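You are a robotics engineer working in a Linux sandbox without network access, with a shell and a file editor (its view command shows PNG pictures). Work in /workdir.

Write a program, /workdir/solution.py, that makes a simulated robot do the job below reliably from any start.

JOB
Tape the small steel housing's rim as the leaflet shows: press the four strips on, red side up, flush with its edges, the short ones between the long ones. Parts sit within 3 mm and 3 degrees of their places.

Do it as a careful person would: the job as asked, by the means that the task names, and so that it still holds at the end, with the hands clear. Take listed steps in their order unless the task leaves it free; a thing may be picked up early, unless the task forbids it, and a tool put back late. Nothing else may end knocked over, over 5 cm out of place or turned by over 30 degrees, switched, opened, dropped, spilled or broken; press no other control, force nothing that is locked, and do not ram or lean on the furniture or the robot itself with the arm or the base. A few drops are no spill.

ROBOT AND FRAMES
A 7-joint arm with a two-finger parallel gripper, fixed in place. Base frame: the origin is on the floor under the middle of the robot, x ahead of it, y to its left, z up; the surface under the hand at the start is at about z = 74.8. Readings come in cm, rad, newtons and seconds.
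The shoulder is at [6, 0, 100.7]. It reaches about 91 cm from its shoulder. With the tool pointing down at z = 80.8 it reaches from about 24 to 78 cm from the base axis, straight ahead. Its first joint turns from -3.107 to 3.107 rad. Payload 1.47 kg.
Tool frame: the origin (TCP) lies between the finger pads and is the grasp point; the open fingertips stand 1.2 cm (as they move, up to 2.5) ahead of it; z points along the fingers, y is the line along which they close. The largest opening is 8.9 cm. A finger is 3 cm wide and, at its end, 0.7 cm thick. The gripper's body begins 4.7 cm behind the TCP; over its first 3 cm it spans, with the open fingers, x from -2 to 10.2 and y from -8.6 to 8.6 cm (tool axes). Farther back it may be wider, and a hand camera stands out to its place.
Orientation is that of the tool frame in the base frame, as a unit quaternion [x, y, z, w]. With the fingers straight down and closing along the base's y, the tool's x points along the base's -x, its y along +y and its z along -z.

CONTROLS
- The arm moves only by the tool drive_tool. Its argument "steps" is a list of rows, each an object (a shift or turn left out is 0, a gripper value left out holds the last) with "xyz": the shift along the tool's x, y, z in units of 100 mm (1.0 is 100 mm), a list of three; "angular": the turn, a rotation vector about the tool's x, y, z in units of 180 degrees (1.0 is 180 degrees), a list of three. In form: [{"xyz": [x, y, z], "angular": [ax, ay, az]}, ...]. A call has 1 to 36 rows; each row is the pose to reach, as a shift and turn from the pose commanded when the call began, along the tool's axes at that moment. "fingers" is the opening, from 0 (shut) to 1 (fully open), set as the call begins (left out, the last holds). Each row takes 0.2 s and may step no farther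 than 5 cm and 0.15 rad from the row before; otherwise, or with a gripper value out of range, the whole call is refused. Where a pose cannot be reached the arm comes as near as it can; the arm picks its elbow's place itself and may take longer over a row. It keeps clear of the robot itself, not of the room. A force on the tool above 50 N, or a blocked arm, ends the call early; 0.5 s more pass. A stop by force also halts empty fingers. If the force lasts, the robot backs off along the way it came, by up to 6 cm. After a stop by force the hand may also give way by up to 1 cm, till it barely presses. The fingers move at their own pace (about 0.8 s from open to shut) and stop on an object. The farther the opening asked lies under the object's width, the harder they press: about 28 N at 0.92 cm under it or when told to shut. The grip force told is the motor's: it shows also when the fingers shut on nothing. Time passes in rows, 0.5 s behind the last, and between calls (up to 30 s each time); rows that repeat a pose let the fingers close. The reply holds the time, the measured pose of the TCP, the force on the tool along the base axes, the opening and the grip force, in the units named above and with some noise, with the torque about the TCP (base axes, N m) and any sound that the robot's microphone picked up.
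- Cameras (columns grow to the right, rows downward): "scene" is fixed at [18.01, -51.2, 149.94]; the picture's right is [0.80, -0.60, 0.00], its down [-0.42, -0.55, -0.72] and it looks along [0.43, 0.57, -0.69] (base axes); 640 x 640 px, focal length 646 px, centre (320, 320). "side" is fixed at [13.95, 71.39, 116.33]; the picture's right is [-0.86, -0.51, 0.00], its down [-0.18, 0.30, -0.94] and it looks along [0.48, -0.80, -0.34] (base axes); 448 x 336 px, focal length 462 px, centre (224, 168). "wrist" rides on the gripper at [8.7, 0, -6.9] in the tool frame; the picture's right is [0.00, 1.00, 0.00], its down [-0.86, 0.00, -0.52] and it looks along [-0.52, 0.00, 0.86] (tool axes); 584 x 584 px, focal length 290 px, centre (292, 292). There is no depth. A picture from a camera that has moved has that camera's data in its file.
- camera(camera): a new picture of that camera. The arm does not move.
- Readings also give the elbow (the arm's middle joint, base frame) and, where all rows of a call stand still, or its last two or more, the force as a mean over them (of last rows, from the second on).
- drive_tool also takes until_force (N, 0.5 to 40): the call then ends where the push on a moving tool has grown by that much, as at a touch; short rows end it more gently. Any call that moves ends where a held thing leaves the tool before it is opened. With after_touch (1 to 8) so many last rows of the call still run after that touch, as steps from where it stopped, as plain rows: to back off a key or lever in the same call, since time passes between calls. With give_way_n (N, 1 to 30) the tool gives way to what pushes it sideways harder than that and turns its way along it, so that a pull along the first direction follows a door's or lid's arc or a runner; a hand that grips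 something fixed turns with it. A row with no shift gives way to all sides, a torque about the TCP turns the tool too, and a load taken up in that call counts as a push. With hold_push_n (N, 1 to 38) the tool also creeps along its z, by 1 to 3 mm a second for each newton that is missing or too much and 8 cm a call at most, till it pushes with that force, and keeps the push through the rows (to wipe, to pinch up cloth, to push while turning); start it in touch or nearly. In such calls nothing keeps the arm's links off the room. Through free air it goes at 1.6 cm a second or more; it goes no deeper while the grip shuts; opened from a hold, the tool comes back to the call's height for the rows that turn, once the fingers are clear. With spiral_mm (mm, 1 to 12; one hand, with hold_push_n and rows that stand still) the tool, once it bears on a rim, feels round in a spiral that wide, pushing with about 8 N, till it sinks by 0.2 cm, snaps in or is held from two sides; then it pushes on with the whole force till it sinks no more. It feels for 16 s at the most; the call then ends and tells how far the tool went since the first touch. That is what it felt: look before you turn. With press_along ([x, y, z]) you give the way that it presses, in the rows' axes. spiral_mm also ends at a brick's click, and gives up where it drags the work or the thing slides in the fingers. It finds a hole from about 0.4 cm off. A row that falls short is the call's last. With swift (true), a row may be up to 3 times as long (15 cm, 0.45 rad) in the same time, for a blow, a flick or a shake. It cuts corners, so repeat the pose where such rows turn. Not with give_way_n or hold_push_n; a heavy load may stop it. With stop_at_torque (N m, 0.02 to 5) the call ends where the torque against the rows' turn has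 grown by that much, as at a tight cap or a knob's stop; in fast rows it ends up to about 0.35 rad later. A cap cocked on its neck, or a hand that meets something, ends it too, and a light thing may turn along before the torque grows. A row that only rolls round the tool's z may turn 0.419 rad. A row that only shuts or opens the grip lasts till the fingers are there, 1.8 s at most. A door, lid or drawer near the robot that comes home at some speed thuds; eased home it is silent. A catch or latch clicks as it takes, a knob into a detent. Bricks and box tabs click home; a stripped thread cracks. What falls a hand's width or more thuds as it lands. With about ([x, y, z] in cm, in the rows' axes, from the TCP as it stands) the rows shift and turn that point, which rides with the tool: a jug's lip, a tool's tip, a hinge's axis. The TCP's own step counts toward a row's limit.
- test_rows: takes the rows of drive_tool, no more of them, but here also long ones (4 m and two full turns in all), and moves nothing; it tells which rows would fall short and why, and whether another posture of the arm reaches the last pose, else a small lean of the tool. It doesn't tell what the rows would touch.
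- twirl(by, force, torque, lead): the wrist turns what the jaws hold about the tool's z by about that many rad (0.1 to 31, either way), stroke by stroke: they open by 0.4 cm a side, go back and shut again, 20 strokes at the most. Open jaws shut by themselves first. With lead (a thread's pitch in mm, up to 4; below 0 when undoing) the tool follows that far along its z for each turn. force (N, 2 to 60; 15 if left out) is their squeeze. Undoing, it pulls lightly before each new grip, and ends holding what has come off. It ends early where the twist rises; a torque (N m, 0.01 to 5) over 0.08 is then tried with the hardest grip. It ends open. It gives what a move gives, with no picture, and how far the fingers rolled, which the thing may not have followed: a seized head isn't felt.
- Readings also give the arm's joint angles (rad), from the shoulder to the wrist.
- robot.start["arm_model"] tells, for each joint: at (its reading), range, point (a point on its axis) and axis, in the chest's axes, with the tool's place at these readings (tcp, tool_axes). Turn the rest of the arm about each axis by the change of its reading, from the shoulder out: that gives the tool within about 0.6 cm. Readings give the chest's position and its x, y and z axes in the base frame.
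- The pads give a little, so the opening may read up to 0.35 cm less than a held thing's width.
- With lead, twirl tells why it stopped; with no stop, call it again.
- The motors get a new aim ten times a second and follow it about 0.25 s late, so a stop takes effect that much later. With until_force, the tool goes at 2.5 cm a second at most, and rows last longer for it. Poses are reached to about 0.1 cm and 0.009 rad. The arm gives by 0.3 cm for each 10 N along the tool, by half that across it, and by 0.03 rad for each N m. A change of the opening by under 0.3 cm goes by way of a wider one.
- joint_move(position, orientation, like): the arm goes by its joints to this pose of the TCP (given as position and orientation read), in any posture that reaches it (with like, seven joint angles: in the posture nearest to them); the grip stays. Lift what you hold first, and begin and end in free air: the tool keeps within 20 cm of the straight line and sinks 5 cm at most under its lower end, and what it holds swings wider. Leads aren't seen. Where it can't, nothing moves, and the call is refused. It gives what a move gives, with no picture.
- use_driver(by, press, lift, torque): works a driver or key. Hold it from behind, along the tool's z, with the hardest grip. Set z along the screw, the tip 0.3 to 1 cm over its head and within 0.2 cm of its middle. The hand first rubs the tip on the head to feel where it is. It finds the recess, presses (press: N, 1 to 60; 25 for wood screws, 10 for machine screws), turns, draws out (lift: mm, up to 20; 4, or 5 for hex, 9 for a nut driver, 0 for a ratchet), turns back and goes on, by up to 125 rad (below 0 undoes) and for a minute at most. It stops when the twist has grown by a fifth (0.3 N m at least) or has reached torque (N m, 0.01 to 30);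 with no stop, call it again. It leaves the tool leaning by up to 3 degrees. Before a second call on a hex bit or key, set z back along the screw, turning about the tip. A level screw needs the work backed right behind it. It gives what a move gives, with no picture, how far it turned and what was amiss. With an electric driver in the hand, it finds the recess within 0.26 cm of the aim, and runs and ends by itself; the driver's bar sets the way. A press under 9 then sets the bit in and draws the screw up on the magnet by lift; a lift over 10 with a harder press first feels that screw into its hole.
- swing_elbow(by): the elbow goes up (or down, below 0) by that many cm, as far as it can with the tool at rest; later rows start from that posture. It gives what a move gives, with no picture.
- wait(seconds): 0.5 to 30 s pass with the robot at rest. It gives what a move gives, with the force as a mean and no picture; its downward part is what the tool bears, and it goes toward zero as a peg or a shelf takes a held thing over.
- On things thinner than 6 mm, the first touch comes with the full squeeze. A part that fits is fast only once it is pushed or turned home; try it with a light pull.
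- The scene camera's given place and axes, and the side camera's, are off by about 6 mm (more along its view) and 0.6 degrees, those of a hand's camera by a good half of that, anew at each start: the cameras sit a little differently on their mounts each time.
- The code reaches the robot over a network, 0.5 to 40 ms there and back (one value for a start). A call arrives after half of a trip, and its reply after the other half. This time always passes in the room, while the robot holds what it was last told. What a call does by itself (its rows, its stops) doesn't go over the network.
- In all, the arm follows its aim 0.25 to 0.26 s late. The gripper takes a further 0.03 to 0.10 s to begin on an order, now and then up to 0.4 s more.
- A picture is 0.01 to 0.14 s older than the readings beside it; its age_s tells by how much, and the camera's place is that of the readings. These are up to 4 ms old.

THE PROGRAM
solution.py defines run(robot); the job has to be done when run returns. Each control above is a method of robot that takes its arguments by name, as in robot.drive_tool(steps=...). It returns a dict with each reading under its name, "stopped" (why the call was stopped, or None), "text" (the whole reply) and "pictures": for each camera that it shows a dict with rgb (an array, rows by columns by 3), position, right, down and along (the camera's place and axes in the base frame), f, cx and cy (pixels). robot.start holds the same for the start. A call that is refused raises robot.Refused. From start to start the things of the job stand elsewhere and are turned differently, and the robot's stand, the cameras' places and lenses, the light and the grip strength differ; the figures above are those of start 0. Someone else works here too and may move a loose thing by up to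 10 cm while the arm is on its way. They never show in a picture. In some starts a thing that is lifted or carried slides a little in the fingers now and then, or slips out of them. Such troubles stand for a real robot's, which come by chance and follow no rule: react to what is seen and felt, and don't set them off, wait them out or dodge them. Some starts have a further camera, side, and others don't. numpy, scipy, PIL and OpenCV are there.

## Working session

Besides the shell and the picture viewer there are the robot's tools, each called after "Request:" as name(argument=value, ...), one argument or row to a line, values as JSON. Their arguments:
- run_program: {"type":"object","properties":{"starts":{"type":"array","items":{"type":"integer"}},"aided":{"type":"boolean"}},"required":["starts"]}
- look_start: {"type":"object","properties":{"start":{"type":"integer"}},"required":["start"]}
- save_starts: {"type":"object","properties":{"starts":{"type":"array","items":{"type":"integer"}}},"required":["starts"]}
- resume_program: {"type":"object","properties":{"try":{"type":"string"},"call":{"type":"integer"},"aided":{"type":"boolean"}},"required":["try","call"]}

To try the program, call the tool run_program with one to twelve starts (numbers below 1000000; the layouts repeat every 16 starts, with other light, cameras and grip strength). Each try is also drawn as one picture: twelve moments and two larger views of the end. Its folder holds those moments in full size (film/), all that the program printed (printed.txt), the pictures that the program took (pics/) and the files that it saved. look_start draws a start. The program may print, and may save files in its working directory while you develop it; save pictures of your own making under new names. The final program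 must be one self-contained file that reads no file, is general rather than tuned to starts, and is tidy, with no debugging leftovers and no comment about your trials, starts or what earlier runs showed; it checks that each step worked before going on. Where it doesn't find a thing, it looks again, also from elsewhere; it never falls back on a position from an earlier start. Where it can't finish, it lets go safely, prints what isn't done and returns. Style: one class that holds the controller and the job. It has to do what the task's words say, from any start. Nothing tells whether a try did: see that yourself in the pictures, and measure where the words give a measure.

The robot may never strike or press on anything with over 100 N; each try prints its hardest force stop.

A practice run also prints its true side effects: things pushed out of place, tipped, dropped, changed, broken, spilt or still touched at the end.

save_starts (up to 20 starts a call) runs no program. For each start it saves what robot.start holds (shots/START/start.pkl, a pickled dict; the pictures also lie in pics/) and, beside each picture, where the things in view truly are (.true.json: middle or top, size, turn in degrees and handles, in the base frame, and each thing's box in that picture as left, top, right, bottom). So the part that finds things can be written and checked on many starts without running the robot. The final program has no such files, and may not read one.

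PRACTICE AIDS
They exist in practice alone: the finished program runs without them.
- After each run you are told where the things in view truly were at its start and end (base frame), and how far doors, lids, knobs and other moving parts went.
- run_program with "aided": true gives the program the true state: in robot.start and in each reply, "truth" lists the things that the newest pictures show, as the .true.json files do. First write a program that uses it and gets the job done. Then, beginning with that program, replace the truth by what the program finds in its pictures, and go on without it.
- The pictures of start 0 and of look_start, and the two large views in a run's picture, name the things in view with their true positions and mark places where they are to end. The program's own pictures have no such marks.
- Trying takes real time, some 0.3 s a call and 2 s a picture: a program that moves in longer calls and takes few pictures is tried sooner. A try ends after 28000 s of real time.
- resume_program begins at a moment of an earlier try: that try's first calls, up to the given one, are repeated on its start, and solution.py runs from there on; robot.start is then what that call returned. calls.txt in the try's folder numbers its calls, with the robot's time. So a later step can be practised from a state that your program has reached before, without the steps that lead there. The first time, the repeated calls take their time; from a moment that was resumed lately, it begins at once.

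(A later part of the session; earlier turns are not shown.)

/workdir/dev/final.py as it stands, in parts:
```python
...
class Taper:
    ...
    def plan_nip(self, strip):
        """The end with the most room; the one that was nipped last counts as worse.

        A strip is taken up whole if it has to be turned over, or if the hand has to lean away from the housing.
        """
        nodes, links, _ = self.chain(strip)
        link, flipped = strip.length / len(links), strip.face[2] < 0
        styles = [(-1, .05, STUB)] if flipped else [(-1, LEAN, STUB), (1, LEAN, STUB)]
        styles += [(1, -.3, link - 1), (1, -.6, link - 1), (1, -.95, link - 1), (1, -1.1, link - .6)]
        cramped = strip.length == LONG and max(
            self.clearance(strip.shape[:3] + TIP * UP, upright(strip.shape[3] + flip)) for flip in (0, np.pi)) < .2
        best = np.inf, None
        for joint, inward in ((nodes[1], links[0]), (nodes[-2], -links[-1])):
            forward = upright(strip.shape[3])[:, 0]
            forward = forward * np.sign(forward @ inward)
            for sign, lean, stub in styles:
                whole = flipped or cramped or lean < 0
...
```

```bash
cd /workdir && sed -n 420,820p dev/final.py
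```

```text
    def unroll(self, length, free, pitch, sign):
        """Lay a hanging strip out in front of the housing, drawing it along so that its end cannot fold under."""
        heading = self.facing(self.housing[3])
        axes, way = upright(heading, pitch), sign * upright(heading)[:, 0]
        middle = self.world([0., -HALF[1] - 12, -DEPTH])
        foot = middle - length / 2 * way - self.corner(np.zeros(3), axes)
        self.rise(free + 1)
        self.travel(np.r_[foot[:2], self.position[2]], upright(heading), step=2.)
        self.travel(foot + (free + 2) * UP, axes, step=1.5)
        self.hints[length][-1] = middle, heading, 12 + .8 * length
        self.follow([(foot + (free - 4.5) * share * way + (free - (free - 5.5) * share ** 2) * UP, axes)
                     for share in np.linspace(0, 1, 24)], until_force=8.)
        return self.release()

    # ---- Laying a strip

    def carry(self, hold, place):
        """Bring the strip over its place and lower it on a curve, so that its hanging ends land where they belong."""
        position, axes, tail = self.plan_lay(hold, place)
        longer = hold.length / 2 + abs(hold.arcs.mean())
        hang = longer * np.interp(longer, (5.7, 10., 17.6), (.15, .6, .95))
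        slack = min(2.6 * abs(hold.arcs.mean()), hang ** 2 / longer * .75)
        top = 1.
        if np.linalg.norm((position - self.position)[:2]) < 2.5 and self.swing(axes) < .15:
            top = np.clip((self.position[2] - position[2] - .7) / hang, .3, 1)
        else:
            self.rise(hang + 1.5)
            level = self.position[2]
            start = position + slack * tail + (hang + 1.5) * UP
            for point, turned in self.route(start, place):
                pose = axes if turned else self.axes
                self.travel(self.within_reach(np.r_[self.world([*point, 0])[:2], level], pose), pose, step=2.)
            self.travel(self.within_reach(start, axes), axes, step=2.)
        self.follow([(self.within_reach(position + slack * share ** 2 * tail + (.7 + share * hang) * UP, axes), axes)
                     for share in np.linspace(top, 0, 6 + int(1.2 * hang))])
        self.travel(position + .25 * UP, axes)
        self.settle(position + .25 * UP, axes)
        self.release()

    def plan_lay(self, hold, place):
        """The pose at which the held strip covers its place, and the way in which its longer part points."""
        side = -np.sign(hold.arcs.mean()) or 1.
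        end = -1 if side > 0 else 0
        chord = side * (hold.points[-1] - hold.points[0])
        best = np.inf, None
        for heading in wrap(place.heading + np.array([0, np.pi])):
            for pitch in np.radians(np.arange(-40, 41, 5)):
                axes = upright(heading, pitch)
                forward = upright(heading)[:, 0]
                slope = np.arctan2(-(axes @ chord)[2], side * (axes @ chord) @ forward)
                lift = -self.corner(np.zeros(3), axes)[2]
                outlet = axes @ hold.points[end]
                bow = (lift + outlet[2] - THICK) * np.tan(max(slope, 0) / 2)
                position = place.centre + (hold.arcs[end] - outlet @ forward + side * bow) * forward + lift * UP
                cost = (abs(pitch) + 3 * max(0, slope - hold.droop, -slope - .05 * (hold.droop > 0))
                        + .2 * self.swing(axes) + 9 * (abs(heading - np.arctan2(position[1], position[0])) > 2.5))
                if cost < best[0] and self.reaches(position + 6 * UP, axes) and self.clearance(position, axes) > .5:
                    best = cost, (position, axes, side * forward)
        if best[1] is None:
            raise LookupError('its place is out of reach')
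        return best[1]

    def route(self, goal, place):
        """Waypoints that keep the strip off the housing's opening, each with whether the hand has turned by then."""
        here, there = self.local(self.position)[:2], self.local(goal)[:2]
        lane = -HALF[1] - 10
        detour = [((here[0], lane), False), ((there[0], lane), True)]
        if (abs(here) < HALF + 2).all():
            return []
        if place.length == LONG:
            line = here + np.linspace(0, .9, 30)[:, None] * (there - here)
            return detour if there[1] < 0 and (abs(line) < HALF - RIM + [0, .5]).all(axis=1).any() else []
        if here[1] > -HALF[1] and here[0] * np.sign(there[0]) > HALF[0]:
            return [((here[0], there[1]), False), (there, False)]
        if here[1] > HALF[1] and abs(here[0]) < HALF[0] + 2:
            return [((there[0], here[1]), True)]
        return detour

    # ---- Finding the housing

    def find_housing(self, height=None):
        """Spot the housing, feel its height, and fit it and the camera's mounting to pictures from all round."""
        for view in self.housing_views():
            self.mount = np.zeros(6)
            spotted = self.spot_housing(view)
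            if spotted is None:
                continue
            self.housing = spotted
            self.housing[3] -= np.pi * (self.local(SHOULDER)[1] > 0)
            across = self.facing(self.housing[3] + np.pi / 2, 0.)
            self.home(self.within_reach(np.r_[self.housing[:2], TABLE + 32], upright(across)), across)
            views = self.look(self.housing[:3], across, 26., [0.])
            closer = self.spot_housing(views[0])
            if closer is None:
                continue
            closer[3] -= np.pi * round((closer[3] - self.housing[3]) / np.pi)
            self.housing, match = self.fit_housing(views, closer, (1., .6, .3))
            if match < .6:
                continue
            centre, aside = self.housing[:3], 5 * upright(across)[:, 1]
            views += self.look(centre, across - np.pi / 2, 31., (-.3, .25))
            views += self.look(centre + aside, across - np.pi / 2, 17., [-.1])
            views += self.look(centre, across, 26., (-.35, .35))
            level = self.feel_rim(across) if height is None else height
            views += self.look(centre - aside, across + np.pi / 2, 17., [-.1])
            views += self.look(centre, across + np.pi / 2, 31., (-.3, .25))
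            self.housing, match = self.fit_housing(views, self.housing, (.9, .5, .25, .12, .1), level)
            if match > (.75 if height is None else .5) and level is not None:
                return self.mark_out()
        raise LookupError('the housing was not found')

    def housing_views(self):
        """The pictures of the start, then new ones from several places over the bench."""
        if self.housing is None:
            yield from (self.view(self.robot.start['pictures'][name]) for name in ('scene', 'wrist'))
        for position in ((52., 0.), (48., -22.), (48., 22.), (36., 0.)):
            self.home(np.r_[position, TABLE + 35], 0.)
            yield self.view(self.robot.camera(camera='scene')['pictures']['scene'])
            yield self.snap()

    def spot_housing(self, view):
        """Search one picture for a level frame of the rim's size; return its rough pose, or None."""
        cell, size, pad, level = .33, 300, 55, TABLE + 8
        image = cv2.GaussianBlur(cv2.cvtColor(view.rgb, cv2.COLOR_RGB2LAB).astype(np.float32), (0, 0), 1.2)
        scales = np.exp(np.arange(-.3, .3, .025))
        scales = scales[abs((view.eye[2] - level) * (1 - 1 / scales)) < 6]
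        best = 0, None
        for heading in np.radians(np.arange(0, 180, 4)):
            grid, plan = self.plan_view(view, image, np.array([55., 0., level]), heading, cell, size)
            lines = []
            for half, flat in zip(HALF, (plan, plan.transpose(1, 0, 2))):
                edge = np.linalg.norm(cv2.blur(np.nan_to_num(flat[2:] - flat[:-2]), (7, 1)), axis=2)
                edge = cv2.blur(edge / (edge + 8), (int(1.8 * (half - RIM) / cell) | 1, 1))
                lines.append(np.pad(edge, ((pad + 1, pad + 1), (0, 0))))
            for scale in scales:
                sides = []
                for axis in (0, 1):
                    for sign in (-1, 1):
                        outer, inner, between = (
                            lines[axis][pad + sign * round((HALF[1 - axis] - inset) * scale / cell):][:size]
                            for inset in (0, RIM, RIM / 2))
                        side = np.sqrt(abs(outer * inner)) - between
                        sides.append(side.T if axis else side)
                score = np.mean(sides, axis=0) + np.min(sides, axis=0)
                if score.max() > best[0]:
                    row, column = np.unravel_index(score.argmax(), score.shape)
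                    best = score.max(), np.r_[view.eye + (grid @ [column, row, 1] - view.eye) / scale, heading]
        return best[1] if best[0] > .7 else None

    def feel_rim(self, heading):
        """The height at which the fingertips meet the rim, or None."""
        self.fingers(.5)
        self.travel(self.world([0, RIM / 2 - HALF[1], TIP + 5]), upright(heading))
        self.travel(self.position - 3 * UP)
        touched = self.touch(-4 * UP, step=.15)
        height = self.position[2] - TIP
        self.travel(self.position + 4 * UP)
        self.fingers(OPEN)
        return height if touched else None

    def fit_housing(self, views, housing, reaches, height=None):
        """Refine the housing's pose and the camera's mounting; return the pose and how well the edges agree."""
        rim = self.rim_outline()
        for reach in reaches:
            edges = [self.trace(view, view.colour, self.placed(rim, housing), reach) for view in views]

            def misfit(values):
                points = self.placed(rim, values[:4])[0]
                return np.r_[self.errors(views, edges, points, reach, values[10], values[4:10]),
                             values[4:] / [.3, .3, .6, .005, .005, .005, .3],
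                             0 if height is None else 500 * (values[2] - height)]

            values = least_squares(misfit, np.r_[housing, self.mount, 0], x_scale='jac', max_nfev=20).x
            housing, self.mount = values[:4], values[4:10]
        return housing, self.agreement([self.trace(view, view.colour, self.placed(rim, housing), .1) for view in views])

    def track_housing(self, views, place):
        """Follow the housing's play in its fixture by the bare rim and the strips on it; False if it is lost."""
        rim = self.rim_outline()
        for other in self.taped + [place]:
            apart = abs((self.world(rim[0]) - other.centre) @ turn(other.heading * UP))[:, :2]
            rim = rim[:, (apart > [other.length / 2 + .6, 1.8]).any(axis=1)]
        marks = [(other.outline, [view.redness for view in views]) for other in self.taped if other.outline is not None]
        marks += [(rim, [view.colour for view in views])] * (rim.shape[1] > 0)
        for reach in (.5, .25, .12):
            edges = [[self.trace(view, image, self.placed(outline, self.housing), reach)
                      for view, image in zip(views, images)] for outline, images in marks]

            def misfit(change):
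                errors = [self.errors(views, traced, self.placed(outline, self.housing + change)[0], reach, 0)
                          for traced, (outline, _) in zip(edges, marks)]
                return np.concatenate(errors + [change / [.2, .2, 1e-4, .02]])

            self.housing = self.housing + least_squares(misfit, np.zeros(4), x_scale='jac', max_nfev=12).x
        self.mark_out()
        return all(self.agreement(sum(edges, []), way) > .3 for way in upright(self.housing[3]).T[:2])

    def mark_out(self):
        for place in self.places:
            place.centre, place.heading = self.world([*place.spot, 0]), self.housing[3] + place.angle

    @staticmethod
    def rim_outline():
        """Points on the rim's outer and inner edges, with their tangents and outward directions."""
        rows = []
        for half, side in ((HALF, 1), (HALF - RIM, -1)):
            for axis in (0, 1):
                tangent, outward = np.eye(3)[axis], np.eye(3)[1 - axis]
                rows += [(run * tangent + sign * half[1 - axis] * outward, tangent, side * sign * outward)
                         for sign in (-1, 1) for run in np.linspace(.6 - half[axis], half[axis] - .6, 24)]
        return np.array(rows).transpose(1, 0, 2)

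    @staticmethod
    def placed(outline, housing):
        points, tangents, outward = outline @ turn(housing[3] * UP).T
        return points + housing[:3], tangents, outward

    def local(self, points):
        return (points - self.housing[:3]) @ turn(self.housing[3] * UP)

    def world(self, points):
        return self.housing[:3] + np.asarray(points, float) @ turn(self.housing[3] * UP).T

    def ground(self, points):
        """The height of what stands under the points: bench, fixture, housing, or the leaflet behind it."""
        local = self.local(points)
        beyond = (abs(local[..., :2]) - HALF).max(axis=-1)
        height = np.select([beyond < -RIM - .3, beyond < .3, beyond < 2.8], [1.4 - DEPTH, .2, 1.2 - DEPTH], self.floor)
        leaflet = np.where(abs(local[..., 0]) < 34, 1.4 * (local[..., 1] - HALF[1] - 4.5), 0) - DEPTH
        return self.housing[2] + np.maximum(height, leaflet)

    def hidden(self, view, points):
        """Which of the points the housing hides from the camera."""
        eye, points = self.local(self.camera(view)[0]), self.local(points)
        way = (eye - points) * (np.maximum(-points[:, 2], 0) / (eye[2] - points[:, 2]))[:, None]
        over = [(abs(points + share * way)[:, :2] < HALF + .1).all(axis=1) for share in np.linspace(0, 1, 8)]
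        through = (abs(points + way)[:, :2] < HALF - RIM - .1).all(axis=1)
        return (points[:, 2] < -.4) & np.any(over, axis=0) & ~(over[0] & through)

    # ---- Finding strips. A strip's shape is its middle, heading and roll, followed by the slope of each link.

    def find_strip(self, length):
        """Look from one station after another, and closer at anything doubtful, for a loose strip of this length."""
        doubted, fallback = [], None
        for spot, heading, height in self.stations(length):
            for _ in range(3):
                views = self.look(spot, self.facing(heading), height)
                strips = [strip for strip in self.find_red(views, spot)
                          if (strip.length == length if strip.sure else not self.among(strip, doubted, 1.))]
                strips = [strip for strip in strips or self.find_fallen(views, spot, length)
                          if not self.among(strip, self.given_up, 1.5)]
                if not strips:
                    break
                strips.sort(key=lambda strip: (self.among(strip, self.racked[length], 1.5), not strip.sure,
                                               np.hypot(*strip.shape[:2])))
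                strip = strips[0]
                if strip.sure:
                    return self.remember(strip, strips)
                doubted.append(strip)
                if strip.length == length and strip.share > .6 and any(strip.ends):
                    fallback = strip
                spot, heading, height = self.station(strip, length)
            if fallback is not None:
                return self.remember(fallback, [fallback])
        raise LookupError('it is nowhere to be seen')

    def stations(self, length):
        """Spot, heading and height to look from: where such strips were seen or lost, then all round the housing."""
        while self.hints[length]:
            yield self.hints[length].pop()
        side = -1 if length == LONG else 1
        spots = [self.world([side * x, y, -4])
                 for x, y in ((27, 2), (-27, 2), (0, -18), (0, 0), (25, -20), (-25, -20))]
        for heading, height in ((self.housing[3], 33.), (self.housing[3] + np.pi / 2, 27.)):
            yield from ((spot, heading, height) for spot in spots)

    def station(self, strip, length):
        nodes = self.chain(strip)[0]
        chord = nodes[-1] - nodes[0]
        return nodes.mean(axis=0), np.arctan2(chord[1], chord[0]), 12 + .8 * length

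    def remember(self, strip, strips):
        """Note where to look for this strip, and for the others that were seen with it."""
        strips = [other for other in strips if other.length == strip.length]
        if not self.racked[strip.length]:
            self.racked[strip.length] = strips
            self.hints[strip.length] += [self.station(other, strip.length) for other in strips
                                         if not self.among(other, [strip], 1.5)]
        self.hints[strip.length].append(self.station(strip, strip.length))
        return strip

    @staticmethod
    def among(strip, others, distance):
        return any(np.linalg.norm(other.shape[:3] - strip.shape[:3]) < distance for other in others)

    def find_red(self, views, spot):
        """The strips round the spot that show their red side."""
        for view in views:
            self.mark_red(view)
        points, weights = self.red_points(views, spot)
        strips = []
        for _ in range(6):
            if len(points) < 30:
                break
            run = self.densest_run(points, weights)
            if run.sum() > 20:
                guesses = self.guesses(views, points[run], weights[run])
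                strips += self.best_of([self.fit_strip(views, guess) for guess in guesses])
            points, weights = points[~run], weights[~run]
        return strips

    def mark_red(self, view):
        """Add each pixel's redness and its depth inside a red patch; -1 marks glare, fingers and finished strips."""
        red, green, blue = view.colour.transpose(2, 0, 1)
        mask = red - np.maximum(green, blue) > .3 * (red + 20)
        glare = ~mask & (red > green - 12) & (red > (np.percentile(red[mask], 60) if mask.any() else 255))
        blind = cv2.morphologyEx(glare.astype(np.uint8), cv2.MORPH_OPEN, np.ones((5, 5)))
        blind[int(self.finger_row(view)):] = 1
        for place in self.taped:
            box = np.array([(-1, -1, 1), (1, -1, 1), (1, 1, 1), (-1, 1, 1)]) * [place.length / 2 + .3, 1.25, THICK]
            corners = self.project(view, place.centre + box @ turn(place.heading * UP).T)
            cv2.fillConvexPoly(blind, np.round(corners).astype(np.int32), 1)
        mask = cv2.morphologyEx((mask | (blind > 0)).astype(np.uint8), cv2.MORPH_CLOSE, np.ones((5, 5)))
        view.redness = red - green
        view.core = np.where(blind, -1, cv2.distanceTransform(mask, cv2.DIST_L2, 3))

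    def core_at(self, view, points):
        return map_coordinates(view.core, self.project(view, points)[:, ::-1].T, order=0, cval=-1.)

    def red_depth(self, views, points):
        """How far inside a red patch each point lies in each view; NaN where that view cannot tell."""
        depths = []
        for view in views:
            eye, axes = self.camera(view)
            depth = self.core_at(view, points) * abs((points - eye) @ axes[:, 2]) / view.focal
            depths.append(np.where((depth < 0) | self.hidden(view, points), np.nan, depth))
        return np.array(depths)

    def red_points(self, views, spot):
        """Points in the room that are red from every side, weighted by how central they are."""
        levels = self.housing[2] + np.arange(-DEPTH - 1.5, 4.5, .3)
        grid = np.arange(-24, 24.1, .4)
        points = np.stack(np.meshgrid(grid + spot[0], grid + spot[1], levels), axis=-1).reshape(-1, 3)
        points = points[(self.local(points)[:, 1] < HALF[1] + 6) | (np.hypot(*points.T[:2]) < 74)]
        points = points[sum(self.core_at(view, points) > 1 for view in views) >= 2]
        depths = self.red_depth(views, points)
        depth = np.nan_to_num(depths, nan=9).min(axis=0)
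        keep = (depth > .35) & (np.isfinite(depths).sum(axis=0) >= 2)
        return points[keep], np.minimum(depth[keep], 1) ** 3

    @staticmethod
    def densest_run(points, weights):
        """Which points make up the densest unbroken band, seen from above."""
        best = 0, None
        for heading in np.radians(np.arange(0, 180, 3)):
            plan = points @ turn(heading * UP)
            cells = ((plan - plan.min(axis=0))[:, :2] / [1, .4]).astype(int)
            density = np.zeros(cells.max(axis=0) + 1)
            np.add.at(density, tuple(cells.T), weights)
            density = cv2.blur(np.sqrt(density), (3, 13), borderType=cv2.BORDER_CONSTANT)
            if density.max() > best[0]:
                best = density.max(), cells - np.unravel_index(density.argmax(), density.shape)
        cells = best[1]
        band = abs(cells[:, 1]) <= 3
        filled = np.unique(cells[band, 0])
        runs = np.split(filled, np.flatnonzero(np.diff(filled) > 4) + 1)
        return band & np.isin(cells[:, 0], min(runs, key=lambda run: abs(run).min()))

    def guesses(self, views, points, weights):
        """Rough strips of either length along a band of red points."""
        flat = np.r_[np.linalg.eigh(np.cov(points[:, :2].T, aweights=weights))[1][:, -1], 0]
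        axis = np.linalg.eigh(np.cov(points.T, aweights=weights ** 2))[1][:, -1]
        bins = np.floor(points @ axis * np.sign(axis @ flat) / 1.5)
        slices = [bins == k for k in np.unique(bins)]
        slices = [part for part in slices if weights[part].sum() > .25 * weights.sum() / len(slices)]
        if len(slices) < 3:
            return []
        spine = np.array([np.average(points[part], axis=0, weights=weights[part] ** 2) for part in slices])
        spine[1:-1] = (spine[:-2] + 2 * spine[1:-1] + spine[2:]) / 4
        outs = spine[[0, -1]] - spine[[2, -3]]
        outs *= 20 / np.linalg.norm(outs, axis=1, keepdims=True)
        spine = np.vstack([spine[0] + outs[0], spine, spine[-1] + outs[1]])
        arc = np.r_[0, np.cumsum(np.linalg.norm(np.diff(spine, axis=0), axis=1))]
        spine = np.column_stack([np.interp(np.arange(0, arc[-1], .1), arc, spine[:, k]) for k in range(3)])
        votes = np.nansum(np.sign(self.red_depth(views, spine) - .02), axis=0) / len(views)
        votes -= .02 * (spine[:, 2] < self.housing[2] - DEPTH - 1)
        windows = [(np.convolve(votes, np.ones(round(length * 10)), 'valid'), length) for length in (LONG, SHORT)]
        strips = []
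        for sums, length in windows:
            if sums.max() > .6 * max(sums.max() for sums, _ in windows):
                nodes = spine[(sums.argmax() + np.linspace(0, length * 10 - 1, LINKS[length] + 1)).astype(int)]
                links = np.diff(nodes, axis=0)
                strips.append(SimpleNamespace(length=length, shape=np.r_[
                    nodes[len(links) // 2:][:2].mean(axis=0), np.arctan2(flat[1], flat[0]), 0,
                    np.arctan2(links[:, 2], links @ flat)]))
        return strips

    def find_fallen(self, views, spot, length):
        """The strips round the spot that stand on edge or lie red side down on the bench."""
        strips = []
        for bar in self.bars(views, spot, length):
```

```bash
cd /workdir && sed -n 820,1210p dev/final.py
```

```text
        for bar in self.bars(views, spot, length):
            fits = [self.fit_strip(views, guess, contrast=5.)
                    for guess in (self.straight(length, bar.shape[:3], bar.shape[3]), bar)]
            strips += self.best_of([fit for fit in fits if fit.face[2] < .4
                                    and self.local(self.chain(fit)[0])[:, 2].max() < 2.5 - DEPTH])
        return strips

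    def bars(self, views, spot, length):
        """Straight or bowed lines of this length that stand out from the bench, as rough strips on edge."""
        cell, centre = .25, np.r_[spot[:2], self.housing[2] - DEPTH + .6]
        across, along = cell * np.mgrid[-20:21, -60:61]
        weights = np.select([abs(along) < length / 2, abs(along) < length / 2 + 3], [1., -1.]) * cell / length / 3
        links = (np.arange(LINKS[length]) + .5) / LINKS[length] - .5
        peaks, bars = [], []
        for heading in np.radians(np.arange(0, 180, 3)):
            ridge = 0
            for view in views:
                redness = view.redness[:int(self.finger_row(view))]
                grid, plan = self.plan_view(view, redness, centre, heading, cell, 220)
                crest = cv2.dilate(plan, np.ones((3, 1))) - np.maximum(np.roll(plan, 6, 0), np.roll(plan, -6, 0))
                ridge += np.clip(np.nan_to_num(crest) / 15, 0, 1) / len(views)
            for bend in np.linspace(-.9, .9, 7):
                score = cv2.filter2D(ridge, -1, weights * (abs(across - bend * along ** 2 / length / 2) < 1.5 * cell))
                for _ in range(3):
                    row, column = np.unravel_index(score.argmax(), score.shape)
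                    shape = np.r_[grid @ [column, row, 1], heading, np.pi / 2, -bend * links]
                    peaks.append((score[row, column], SimpleNamespace(length=length, shape=shape)))
                    score[max(0, row - 8):row + 9] = 0
        for score, bar in sorted(peaks, key=lambda peak: -peak[0]):
            if score > .4 and not self.among(bar, bars, length / 3):
                bars.append(bar)
        return bars[:4]

    def fit_strip(self, views, strip, reaches=(.9, .6, .3, .15), contrast=10.):
        """Fit a strip's shape to its edges. match is the share of the visible edge that agrees, share of all of it."""
        def traced(reach):
            outline = self.strip_outline(strip)
            edges = [self.trace(view, view.redness, outline, reach) for view in views]
            for view, edge in zip(views, edges):
                edge.seen &= ~self.hidden(view, outline[0]) & (self.core_at(view, outline[0] - .5 * outline[2]) >= 0)
                edge.found &= edge.seen & (edge.strength > contrast)
                edge.seen &= edge.found | (self.core_at(view, outline[0] + .3 * outline[2]) >= 0)
            return edges

        for reach in reaches:
            edges, before = traced(reach), strip.shape

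            def misfit(values):
                points = self.strip_outline(SimpleNamespace(length=strip.length, shape=values[:-1]))[0]
                return np.r_[self.errors(views, edges, points, reach, values[-1]), values[-1] / .3,
                             2.5 * np.sin(2 * values[4]), 2 * np.diff(values[5:-1]), .5 * (values[:-1] - before)]

            shape = least_squares(misfit, np.r_[before, 0], x_scale='jac', max_nfev=12).x[:-1]
            strip = SimpleNamespace(length=strip.length, shape=shape)
        edges = traced(.1)
        good = np.array([edge.found & (abs(edge.shift) < 1.5) for edge in edges])
        seen = np.array([edge.seen for edge in edges])
        ends = [(good[:, end::2].sum(), seen[:, end::2].sum()) for end in (-6, -5)]
        strip.match = min([good.sum() / max(seen.sum(), 1)] + [(hit + 2) / (count + 2) + .3 for hit, count in ends])
        strip.share = np.mean(good.sum(axis=0) >= min(2, len(views)))
        strip.ends = [hit > 1 for hit, _ in ends]
        strip.sure = all(strip.ends) and min(strip.share, strip.match) > .85
        strip.face = self.red_face(views, strip)
        return strip

    @staticmethod
    def best_of(fits):
        fits = [fit for fit in fits if fit.match > .75 and fit.share > .45]
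        return sorted(fits, key=lambda fit: -fit.match - .3 * fit.share)[:1]

    def red_face(self, views, strip):
        """The way in which the strip's red side faces."""
        nodes, links, side = self.chain(strip)
        normal = np.cross(links.mean(axis=0), side)
        normal /= np.linalg.norm(normal)
        facing = np.array([normal @ (view.eye - strip.shape[:3]) for view in views])
        sign = np.sign(facing[abs(facing).argmax()])
        redness = [np.median(map_coordinates(view.redness, self.project(view, nodes[1:-1])[:, ::-1].T, order=1))
                   for view, seen in zip(views, sign * facing) if seen > .6 * abs(facing).max()]
        return sign * normal * (1 if max(redness) > 35 else -1)

    @staticmethod
    def straight(length, middle, heading):
        return SimpleNamespace(length=length, shape=np.r_[middle, heading, np.zeros(LINKS[length] + 1)])

    @staticmethod
    def chain(strip):
        """The ends of a strip's links, their directions, and the direction across the strip."""
        heading, roll, slopes = strip.shape[3], strip.shape[4], strip.shape[5:]
        axes = turn(heading * UP) @ turn([roll, 0, 0])
        links = np.cos(slopes)[:, None] * axes[:, 0] + np.sin(slopes)[:, None] * axes[:, 2]
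        nodes = np.vstack([np.zeros(3), np.cumsum(links, axis=0)]) * strip.length / len(links)
        return nodes - nodes[len(links) // 2:][:2].mean(axis=0) + strip.shape[:3], links, axes[:, 1]

    def spine(self, strip):
        """Distances along a strip from its middle, a millimetre apart, and the points there."""
        nodes = self.chain(strip)[0]
        arcs = np.arange(-strip.length / 2, strip.length / 2 + .01, .1)
        knots = np.linspace(-strip.length / 2, strip.length / 2, len(nodes))
        return arcs, np.column_stack([np.interp(arcs, knots, nodes[:, k]) for k in range(3)])

    def strip_outline(self, strip):
        """Points on a strip's long edges and, last, three on either end, with tangents and outward directions."""
        nodes, links, side = self.chain(strip)
        spine = np.concatenate([nodes[:-1] + share * np.diff(nodes, axis=0) for share in (.15, .38, .62, .85)])
        tips = np.concatenate([nodes[[0, -1]] + share * WIDE * side for share in (-.25, 0, .25)])
        points = np.vstack([spine + side * WIDE / 2, spine - side * WIDE / 2, tips])
        tangents = np.vstack([np.tile(links, (8, 1)), np.tile(side, (6, 1))])
        outward = np.vstack([np.repeat([side, -side], len(spine), axis=0), np.tile([-links[0], links[-1]], (3, 1))])
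        return np.array([points, tangents, outward])

    # ---- Pictures

    def look(self, target, heading, height, asides=(-.3, 0., .3)):
        """Pictures of the target from this high above it, each from a share of that height to one side."""
        height = max(height, self.housing[2] + 17 - target[2])
        outward = np.sign(upright(heading)[:, 1] @ (target - SHOULDER))
        for shift in (0, .1, .2, .3, .4):
            poses = [self.viewpoint(target, heading, height, (aside - shift * outward) * height,
                                    (-.28, .28, -.15, .15, 0) if 0 < k < len(asides) - 1 else (0, .15, -.15, .3, -.3))
                     for k, aside in enumerate(asides)]
            if all(self.reaches(*pose) for pose in poses):
                break
        self.rise()
        if np.linalg.norm(poses[-1][0] - self.position) < np.linalg.norm(poses[0][0] - self.position):
            poses.reverse()
        views = []
        for position, axes in poses:
            if self.move(self.within_reach(position, axes), axes) and np.linalg.norm(self.reply['force']) > 8:
                raise RuntimeError('the hand met something on its way')
            views.append(self.snap())
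        return views

    def viewpoint(self, target, heading, height, aside, pitches):
        """The first pose, by order of the pitches, that is free and within reach and has the target in view."""
        level = upright(heading)
        eye = height * (UP + .21 * level[:, 0]) + aside * level[:, 1]
        poses = []
        for pitch in pitches:
            for roll in (0, -.2, .2, -.4, .4):
                axes = level @ turn([0, pitch, 0]) @ turn([roll, 0, 0])
                if abs(np.arctan2(aside, height) - roll) < .55:
                    poses.append((target + turn(pitch * level[:, 1]) @ eye - axes @ self.lens, axes))
        return next((pose for pose in poses if self.reaches(*pose) and self.clearance(*pose) > 3), poses[0])

    def snap(self):
        """A picture of the hand camera, placed by the tool's measured pose."""
        view = self.view(self.robot.camera(camera='wrist')['pictures']['wrist'])
        view.eye, view.axes = self.position + self.axes @ self.lens, self.axes @ self.lens_axes
        return view

    def view(self, picture):
        return SimpleNamespace(
            rgb=picture['rgb'], colour=cv2.GaussianBlur(picture['rgb'].astype(np.float32), (0, 0), .7),
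            eye=np.array(picture['position'], float), focal=picture['f'],
            axes=np.column_stack([picture['right'], picture['down'], picture['along']]),
            centre=np.array([picture['cx'], picture['cy']]) - .5, tool=(self.position, self.axes))

    def camera(self, view, mount=None):
        """The camera's place and axes, corrected for how it sits on its mount."""
        mount = self.mount if mount is None else mount
        return view.eye + view.axes @ mount[:3], view.axes @ turn(mount[3:])

    def project(self, view, points, mount=None):
        eye, axes = self.camera(view, mount)
        local = (points - eye) @ axes
        return view.centre + view.focal * local[..., :2] / np.maximum(local[..., 2:], .1)

    def finger_row(self, view):
        """The picture's row from which on the fingers may be in the way."""
        position, axes = view.tool
        return self.project(view, position + axes @ [PAD + .5, 0., TIP])[1]

    def plan_view(self, view, image, centre, heading, cell, size):
        """The level plane round the centre as seen from above, and the matrix from its cells to the room."""
        eye, axes = self.camera(view)
        lens = np.array([[view.focal, 0, view.centre[0]], [0, view.focal, view.centre[1]], [0, 0, 1]]) @ axes.T
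        steps = cell * turn(heading * UP)[:, :2]
        grid = np.c_[steps, centre - steps @ [size / 2, size / 2]]
        return grid, cv2.warpPerspective(image, lens @ (grid - np.outer(eye, [0, 0, 1])), (size, size),
                                         flags=cv2.INTER_LINEAR | cv2.WARP_INVERSE_MAP, borderValue=(np.nan,) * 3)

    def trace(self, view, image, outline, reach):
        """For each point of an outline, the edge in the image that lies within reach of it, to a part of a pixel."""
        points, tangents, outward = outline
        at = self.project(view, points)
        along = self.project(view, points + .05 * tangents) - at
        along /= np.linalg.norm(along, axis=1, keepdims=True) + 1e-9
        normal = along[:, ::-1] * [1, -1]
        spread = np.sum((self.project(view, points + .05 * outward) - at) * normal, axis=1) / .05
        normal *= np.sign(spread)[:, None]
        limit = np.maximum(reach * abs(spread), 2.)
        offsets = np.arange(-np.ceil(min(limit.max(), 30)) - 1.5, np.ceil(min(limit.max(), 30)) + 2, .5)
        grid = (at[:, None, None] + offsets[:, None, None] * normal[:, None, None]
                + np.arange(-2, 3)[:, None] * along[:, None, None])
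        profile = cv2.remap(image, grid.reshape(len(at), -1, 2).astype(np.float32), None, cv2.INTER_CUBIC,
                            borderMode=cv2.BORDER_REPLICATE)
        profile = profile.reshape(len(at), len(offsets), 5, -1).mean(axis=2)
        fall = profile[:, :-2] - profile[:, 2:]
        fall = fall[..., 0] if image.ndim == 2 else np.linalg.norm(fall, axis=2)
        offsets = offsets[2:-2]
        before, here, after = fall[:, :-2], fall[:, 1:-1], fall[:, 2:]
        peaks = (here >= before) & (here > after) & (here > 4) & (abs(offsets) <= limit[:, None])
        merit = peaks * np.sqrt(abs(here)) * (1 - .6 * (offsets / limit[:, None]) ** 2)
        pick = np.arange(len(at)), merit.argmax(axis=1)
        bend = np.minimum((before - 2 * here + after)[pick], -1e-6)
        shift = offsets[pick[1]] + .25 * (before - after)[pick] / bend
        seen = (at > 4).all(axis=1) & (at[:, 0] < image.shape[1] - 4) & (at[:, 1] < self.finger_row(view))
        return SimpleNamespace(pixel=at + shift[:, None] * normal, normal=normal, shift=shift, seen=seen,
                               found=seen & peaks[pick], strength=here[pick], tangents=tangents)

    def errors(self, views, edges, points, reach, bloom, mount=None):
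        """Pixels from the points to their traced edges, less the bloom of a bright face, with outliers damped."""
        errors = np.concatenate([np.sum((self.project(view, points, mount) - edge.pixel) * edge.normal, 1)[edge.found]
                                 for view, edge in zip(views, edges)]) + bloom
        scale = .3 + 3 * reach
        return np.sign(errors) * scale * np.sqrt(np.log1p((errors / scale) ** 2))

    @staticmethod
    def agreement(edges, way=None):
        """The share of an outline's visible points that lie on an edge; with a way, only where it runs that way."""
        seen = [edge.seen & (way is None or abs(edge.tangents @ way) > .7) for edge in edges]
        agree = sum(np.sum(part & edge.found & (abs(edge.shift) < 1.2)) for part, edge in zip(seen, edges))
        return agree / max(1, sum(part.sum() for part in seen))

    # ---- The arm

    def command(self, tool, **arguments):
        try:
            self.note(tool(**arguments))
        except self.robot.Refused as refusal:
            raise RuntimeError(f'a move was refused ({refusal})') from refusal
        return self.reply['stopped']

    def note(self, reply):
        self.reply, self.before = reply, self.position
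        self.position = np.array(reply['position'], float)
        self.axes = Rotation.from_quat(reply['orientation']).as_matrix()

    def follow(self, poses, **options):
        """Drive through poses given in the base frame; return why the call was stopped, if it was."""
        rows = [{'xyz': (self.axes.T @ (position - self.position) / 10).tolist(),
                 'angular': (Rotation.from_matrix(self.axes.T @ axes).as_rotvec() / np.pi).tolist()}
                for position, axes in poses]
        return self.command(self.robot.drive_tool, steps=rows, **options)

    def move(self, position, axes=None, step=3., **options):
        """Drive straight to a pose, turning the way that keeps the wrist within its range."""
        axes = self.axes if axes is None else axes
        while True:
            swing = self.heading(axes) - self.heading(self.axes)
            tilt = Rotation.from_matrix((turn(swing * UP) @ self.axes).T @ axes).as_rotvec()
            way = position - self.position
            count = 1 + int(max(np.linalg.norm(way) / step, (abs(swing) + np.linalg.norm(tilt)) / .12))
            poses = [(self.position + share * way, turn(share * swing * UP) @ self.axes @ turn(share * tilt))
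                     for share in np.arange(1, min(count, 35) + 1) / count]
            stopped = self.follow(poses + poses[-1:], **options)
            if stopped or count <= 35 or np.linalg.norm(self.position - poses[-1][0]) > 1:
                return stopped

    def travel(self, position, axes=None, step=3.):
        """Move through free air, and check that the hand arrived with whatever it carries."""
        axes = self.axes if axes is None else axes
        for _ in range(3):
            stopped = self.move(position, axes, step)
            if self.carrying and not self.holding():
                raise RuntimeError('the strip slipped out of the fingers')
            if np.linalg.norm(self.reply['force']) > 12:
                raise RuntimeError('the hand met something on its way')
            if np.linalg.norm(self.position - position) < 1:
                return
            if stopped and 'left the tool' not in stopped:
                break
        raise RuntimeError('the hand did not get to where it was sent')

    def settle(self, position, axes, slack=.06):
        """Correct the pose until it is within the slack."""
        for _ in range(8):
            error = abs(self.axes.T @ (position - self.position)) / [1.3, 1, 2]
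            twist = abs(Rotation.from_matrix(self.axes.T @ axes).as_rotvec()) / [2, 3, 1]
            if error.max() < slack and twist.max() < slack / 18:
                return
            self.travel(position, axes)

    def approach(self, hover, axes, up=UP):
        """Go to a pose from above, clear of the housing."""
        self.rise()
        above = hover + max(0, self.housing[2] + 3 - self.corner(hover, axes)[2]) * up
        self.travel(self.within_reach(above, axes), axes)
        self.travel(hover, axes, step=2.)
        self.settle(hover, axes, slack=.15)

    def rise(self, height=4.):
        """Lift the fingertips to at least this height over the rim."""
        gap = self.housing[2] + height - self.corner(self.position, self.axes)[2]
        if gap > .5:
            self.travel(self.position + min(gap, 6) * UP, step=1.5)
        if gap > 6.5:
            self.travel(self.within_reach(self.position + (gap - 6) * UP, self.axes), step=1.5)

    def touch(self, way, step=.1):
        """Feel along a shift; True once a second, short push confirms a touch."""
        start = self.position
        for _ in range(3):
            if not self.move(start + way, step=step, until_force=3.):
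                return False
            if self.move(self.position + way * .3 / np.linalg.norm(way), step=.1, until_force=3.):
                return True
        return True

    def bear(self, force):
        """Push down on what is under the fingertips."""
        for _ in range(4):
            self.command(self.robot.drive_tool, steps=[{}] * 4, hold_push_n=force, give_way_n=2.)
            if self.reply['force'][2] > .8 * force:
                return
        raise RuntimeError('the fingers did not come to bear on the strip')

    def home(self, position, heading):
        """Go to an upright pose high over the bench, with the elbow up and the wrist mid-range."""
        bearing = np.arctan2(position[1], position[0])
        try:
            self.command(self.robot.joint_move, position=position.tolist(),
                         orientation=Rotation.from_matrix(upright(heading)).as_quat().tolist(),
                         like=[bearing, .2, 0., 1.8, 0., 1.2, bearing - heading])
        except RuntimeError:
            self.travel(position, upright(heading))

    def fingers(self, width):
        self.command(self.robot.drive_tool, steps=[{}] * 3, fingers=width / SPAN)

    def shut(self, width, **options):
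        self.command(self.robot.drive_tool, steps=[{}] * 4, fingers=width / SPAN, **options)
        return self.holding()

    def holding(self):
        return self.reply['gripper_force'] > 2 and self.reply['width'] > WIDE - .35

    def release(self):
        self.carrying = False
        self.fingers(OPEN + .4)
        self.move(self.position + 3 * UP, step=1.)
        self.fingers(OPEN)

    def facing(self, heading, near=None):
        """The heading or its opposite, whichever is the shorter turn and within the wrist's range."""
        near = self.heading(self.axes) if near is None else near
        bearing = np.arctan2(self.housing[1], self.housing[0])
        return min(wrap(heading + np.array([0, np.pi])),
                   key=lambda option: abs(option - near) + 9 * (abs(option - bearing) > 2.2))

    def swing(self, axes):
        """How far the wrist has to turn to get to these axes."""
        return abs(self.heading(axes) - self.heading(self.axes))

    @staticmethod
    def heading(axes):
        return np.arctan2(axes[0, 1], -axes[1, 1])

    @staticmethod
    def corner(position, axes):
        """The middle between the fingertips' lowest corners."""
        return position + axes @ [-PAD * np.sign(axes[2, 0]), 0., TIP]

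    def clearance(self, position, axes, part=HAND):
        points = position + part @ axes.T
        return np.min(points[:, 2] - self.ground(points))

    @staticmethod
    def reaches(position, axes):
        """Whether the arm's links are long enough for the pose, and it is not too near the base."""
        wrist = position - 24.7 * axes[:, 2] - SHOULDER
        along = wrist @ axes[:, 2]
        across = np.linalg.norm(wrist - along * axes[:, 2])
        return np.hypot(across - 7.6, along) < 63.7 and np.hypot(*position[:2]) > 27

    def within_reach(self, position, axes):
        """The position, drawn in toward the robot as far as it takes to reach it."""
        inward = (SHOULDER - position) * [1, 1, 0]
        for share in np.arange(0, .4, .01):
            if self.reaches(position + share * inward, axes):
                return position + share * inward
        return position


def run(robot):
    Taper(robot).run()
```

```bash
cd /workdir && cat dev/spy.py; cat dev/s2.py; cat dev/t_p.py
```

```text
import pickle, time, builtins
LIMIT=1100
def print(*a): builtins.print(*a); log('      >>',*a)
def log(*a): builtins.print(*a,file=open('log.txt','a'))
np.set_printoptions(precision=2,suppress=True,linewidth=200)
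class Spy:
    def __init__(s,r): s.r=r; s.Refused=r.Refused; s.start=r.start; s.truth=r.start.get('truth'); s.t=0; s.n=0
    def __getattr__(s,n):
        f=getattr(s.r,n)
        def g(**k):
            d=f(**k); s.n+=1; s.t=d.get('time_s',s.t)
            if n=='camera': s.truth=d.get('truth')
            open('replies.txt','a').write(f'--- {s.n} {n} {str(k)[:150]}\n'+d['text']+'\n')
            if 'out of reach' in d['text']: log('   !! reach',s.n,d['position'])
            if s.n>LIMIT: raise SystemError('dev limit')
            if d.get('stopped') and 'as much as was asked' not in d['stopped'] and 'row 2: the held' not in d['stopped']: log('   !!',s.n,s.t,d['stopped'][:70],d['position'])
            return d
        return g
class Dev(Taper):
    def say(s,*a): log(f'[{s.robot.n} {s.robot.t:.0f}s]',*a)
    def true(s,key,near):
        ts=[t for t in s.robot.truth or [] if key in t['name']]
        return min(ts,key=lambda t:np.linalg.norm(np.array(t['centre'][:2])-near[:2])) if ts else None
    def inhand(s,tag):
        if s.robot.truth is None: return
        s.snap(); t=s.true('strip',s.position)
        if t: s.say('  hand',tag,'rel',np.array(t['centre'])-s.position+[0,0,TIP],t['yaw'],t['tilt'],np.array(t['foot_top_z'])-s.position[2]+TIP,s.reply['width'],s.reply['gripper_force'])
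    def find_housing(s,*a):
        Taper.find_housing(s,*a); s.say('housing',s.housing[:3],np.degrees(s.housing[3]).round(2),s.mount[:3])
    def look(s,*a,**k):
        v=Taper.look(s,*a,**k); s.lastviews=v; return v
    def find_red(s,views,spot):
        S=Taper.find_red(s,views,spot)
        s.dump('f',views,spot)
        s.say('find at',s.local(spot),[(x.length,round(float(x.match),2),round(float(x.share),2)) for x in S]); return S
    def dump(s,tag,views,spot):
        pickle.dump(dict(views=[{k:v for k,v in vars(v).items() if k not in('core','redness','colour')} for v in views],spot=spot,housing=s.housing,mount=s.mount,lens=(s.lens,s.lens_axes),taped=[vars(p) for p in s.taped],truth=s.robot.truth),open(f'{tag}_{s.robot.n:03d}.pkl','wb'))
    def find_strip(s,length):
        x=Taper.find_strip(s,length); s.say('strip',s.local(x.shape[:3]),np.degrees(x.shape[3:]).round(0)); return x
    def pick(s,strip,place=None):
        h=Taper.pick(s,strip,place or s.places[0])
        if h is None: return
        s.say('picked arcs',h.arcs[[0,-1]],'depth',TIP-h.points[[0,-1],2],'head',np.degrees(s.heading(s.axes)).round(0),s.reply['width'],s.reply['gripper_force']); return h
    def settle(s,p,R,slack=.06):
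        n=s.robot.n; Taper.settle(s,p,R,slack)
        if slack<.1: s.say('  settled',s.robot.n-n,s.position-p,np.degrees(Rotation.from_matrix(s.axes@R.T).as_rotvec())); s.inhand('low')
    def follow(s,poses,**k):
        return Taper.follow(s,poses,**k)
    def let_go(s):
        if s.carrying:
            s.say('DROP at',s.local(s.position),'holding',s.holding()); s.robot.camera(camera='scene')
            for t in s.robot.truth or []:
                if 'strip' in t['name'] and np.linalg.norm(np.array(t['centre'])[:2]-s.position[:2])<16: s.say('    ',t['name'][:5],s.local(np.array(t['centre'])),t['yaw'],t['tilt'],t['foot_top_z'])
        Taper.let_go(s)
    def rel(s,place):
        t=s.true('strip',place.centre); h=s.true('housing',place.centre)
        if t and h: return (np.array(t['centre'])-h['centre']-(place.centre-s.housing[:3]))[:2],t['yaw'],t['foot_top_z'],h['centre'][:2]
    def fit_strip(s,*a,**k):
        s.fit=Taper.fit_strip(s,*a,**k); return s.fit
    def inspect(s,place):
        r=Taper.inspect(s,place); s.dump('i',s.lastviews,place.centre); s.seen=((s.chain(s.fit)[0]-place.centre)@turn(place.heading*UP),s.fit.match); n=s.seen[0]; R=turn(place.heading*UP); e=R@np.r_[(n[0,0]+n[-1,0])/2,n[:,1].mean(),0]
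        s.say('INSPECT',place.name,np.round(r,2),'H',s.housing[:2],np.degrees(s.housing[3]).round(2),'seen',e[:2],'yaw',np.degrees((n[-1,1]-n[0,1])/place.length).round(1),'top',n[:,2].max().round(2),'m',round(s.seen[1],2),'true',s.rel(place)); return r
    def shut(s,*a,**k):
        r=Taper.shut(s,*a,**k)
        if k: s.say('  nip',r,s.reply['width'],s.local(s.corner(s.position,s.axes)),s.reply['force'])
        return r
    def topple(s,strip):
        s.say('  nip: topple',strip.face); Taper.topple(s,strip); s.inhand('toppled')
    def plan_nip(s,strip):
        n=Taper.plan_nip(s,strip); s.say('  plan nip',s.local(n.joint),'sign',n.sign,'lean',round(n.lean,2),'WHOLE' if n.whole else '','turn over' if strip.face[2]<0 else ''); return n
    def press(s,place):
        r=Taper.press(s,place); s.say('  felt',round(r,2)); return r
    def peel(s,strip,place):
        s.say('  peel','SHIFT' if s.nearly_on(strip,place) else ''); h=Taper.peel(s,strip,place); s.robot.camera(camera='scene'); t=s.true('strip',s.position); t and s.say('  peeled',s.local(np.array(t['centre'])),t['yaw'],t['foot_top_z']); return h
def run(robot):
    h=Dev(Spy(robot)); h.run()
    if h.robot.truth:
        h.look(h.housing[:3],0,26,[0.])
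        for p in h.taped: h.say('END',p.name,h.rel(p))
def resumed(robot,f,cls=None):
    r=Spy(robot); r.start=dict(r.start,pictures=dict(wrist=dict(rgb=np.zeros((4,4,3)),position=[0,0,0],right=[1,0,0],down=[0,1,0],along=[0,0,1],f=1,cx=0,cy=0)))
    h=(cls or Dev)(r); d=pickle.load(open('/workdir/runs/'+f,'rb')); h.lens,h.lens_axes=d.get('lens',(np.array([8.67,0,-6.94]),turn(np.radians([-24.39,-24.42,87.59])))); h.housing=d['housing']; h.mount=d['mount']; h.mark_out(); h.taped=h.places[:len(d['taped'])]
    for p,q in zip(h.taped,d['taped']): p.outline=q.get('outline')
    h.spot=d['spot']; return h
def fresh(robot,cls=None):
    r=Spy(robot); a=robot.camera(camera='scene'); b=robot.camera(camera='wrist')
    r.start=dict(robot.wait(seconds=.5),pictures=dict(scene=a['pictures']['scene'],wrist=b['pictures']['wrist']))
    h=(cls or Dev)(r); h.fingers(OPEN); h.find_housing(); return h
import sys,re,numpy as np
for r in sys.argv[1:]:
    L=open(r+'/log.txt').read().split('\n'); ev=[]; end=[]
    for l in L:
        if 'END' in l:
            m=re.search(r'END (\w+ \w+) strip \(array\(\[(.*?)\]\), (\S+), \[(.*?)\]',l)
            if m:
                y=float(m[3]); y=(y+45)%90-45
                end.append(f"{np.abs(np.array(m[2].split(','),float)).max():.2f}/{y:.0f}/{m[4].split(',')[1].strip()}")
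        elif 'DROP' in l: ev.append('drop'+str(np.round(np.array(re.search(r'\[([^\[]*?)\] hold',l)[1].split(),float)).astype(int).tolist()).replace(' ',''))
        elif 'peeled' in l: ev.append('peel'+l.split(',')[-1].strip(' ]'))
        elif 'turn over' in l: ev.append('TURN')
        elif 'topple' in l and 'nip' in l: ev.append('TOPPLE')
        elif '>>' in l and 'slipped' not in l and 'all four' not in l: ev.append('<'+' '.join(l.split()[1:])[:60].replace(' strip:',':')+'>')
        elif '!!' in l and 'left the tool' not in l: ev.append(' '.join(l.split())[:70])
    print(r[5:],L[-2][:12],*end,'|',*ev)
import sys,re,numpy as np
for r in sys.argv[1:]:
    t=open(r+'/replies.txt').read().split('--- ')[1:]
    zs=[];last=-9;out=[]
    for b in t:
        if 'hold_push_n' in b.split('\n')[0]:
            n=int(b.split()[0]); z=float(re.search(r'^position: \[(.*)\]',b,re.M)[1].split(',')[2]); f=float(re.search(r'^force: \[(.*)\]',b,re.M)[1].split(',')[2])
            if f<16: continue
            if n-last>14 and zs: out.append(zs); zs=[]
            zs.append(z); last=n
    out.append(zs)
    print(r[5:],*[f"{np.median(z):.2f}"+str(np.round(100*(np.array(z)-np.median(z))).astype(int).tolist()).replace(' ','') for z in out if z])
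```

```bash
cd /workdir && sed -i 's/, (1, -1.1, link - .6)\]/]/' dev/final.py && grep -n "styles" dev/final.py && cat dev/final.py dev/spy.py > solution.py && python -c "import ast;ast.parse(open('solution.py').read())"
```

```text
338:        styles = [(-1, .05, STUB)] if flipped else [(-1, LEAN, STUB), (1, LEAN, STUB)]
339:        styles += [(1, -.3, link - 1), (1, -.6, link - 1), (1, -.95, link - 1)]
346:            for sign, lean, stub in styles:
```

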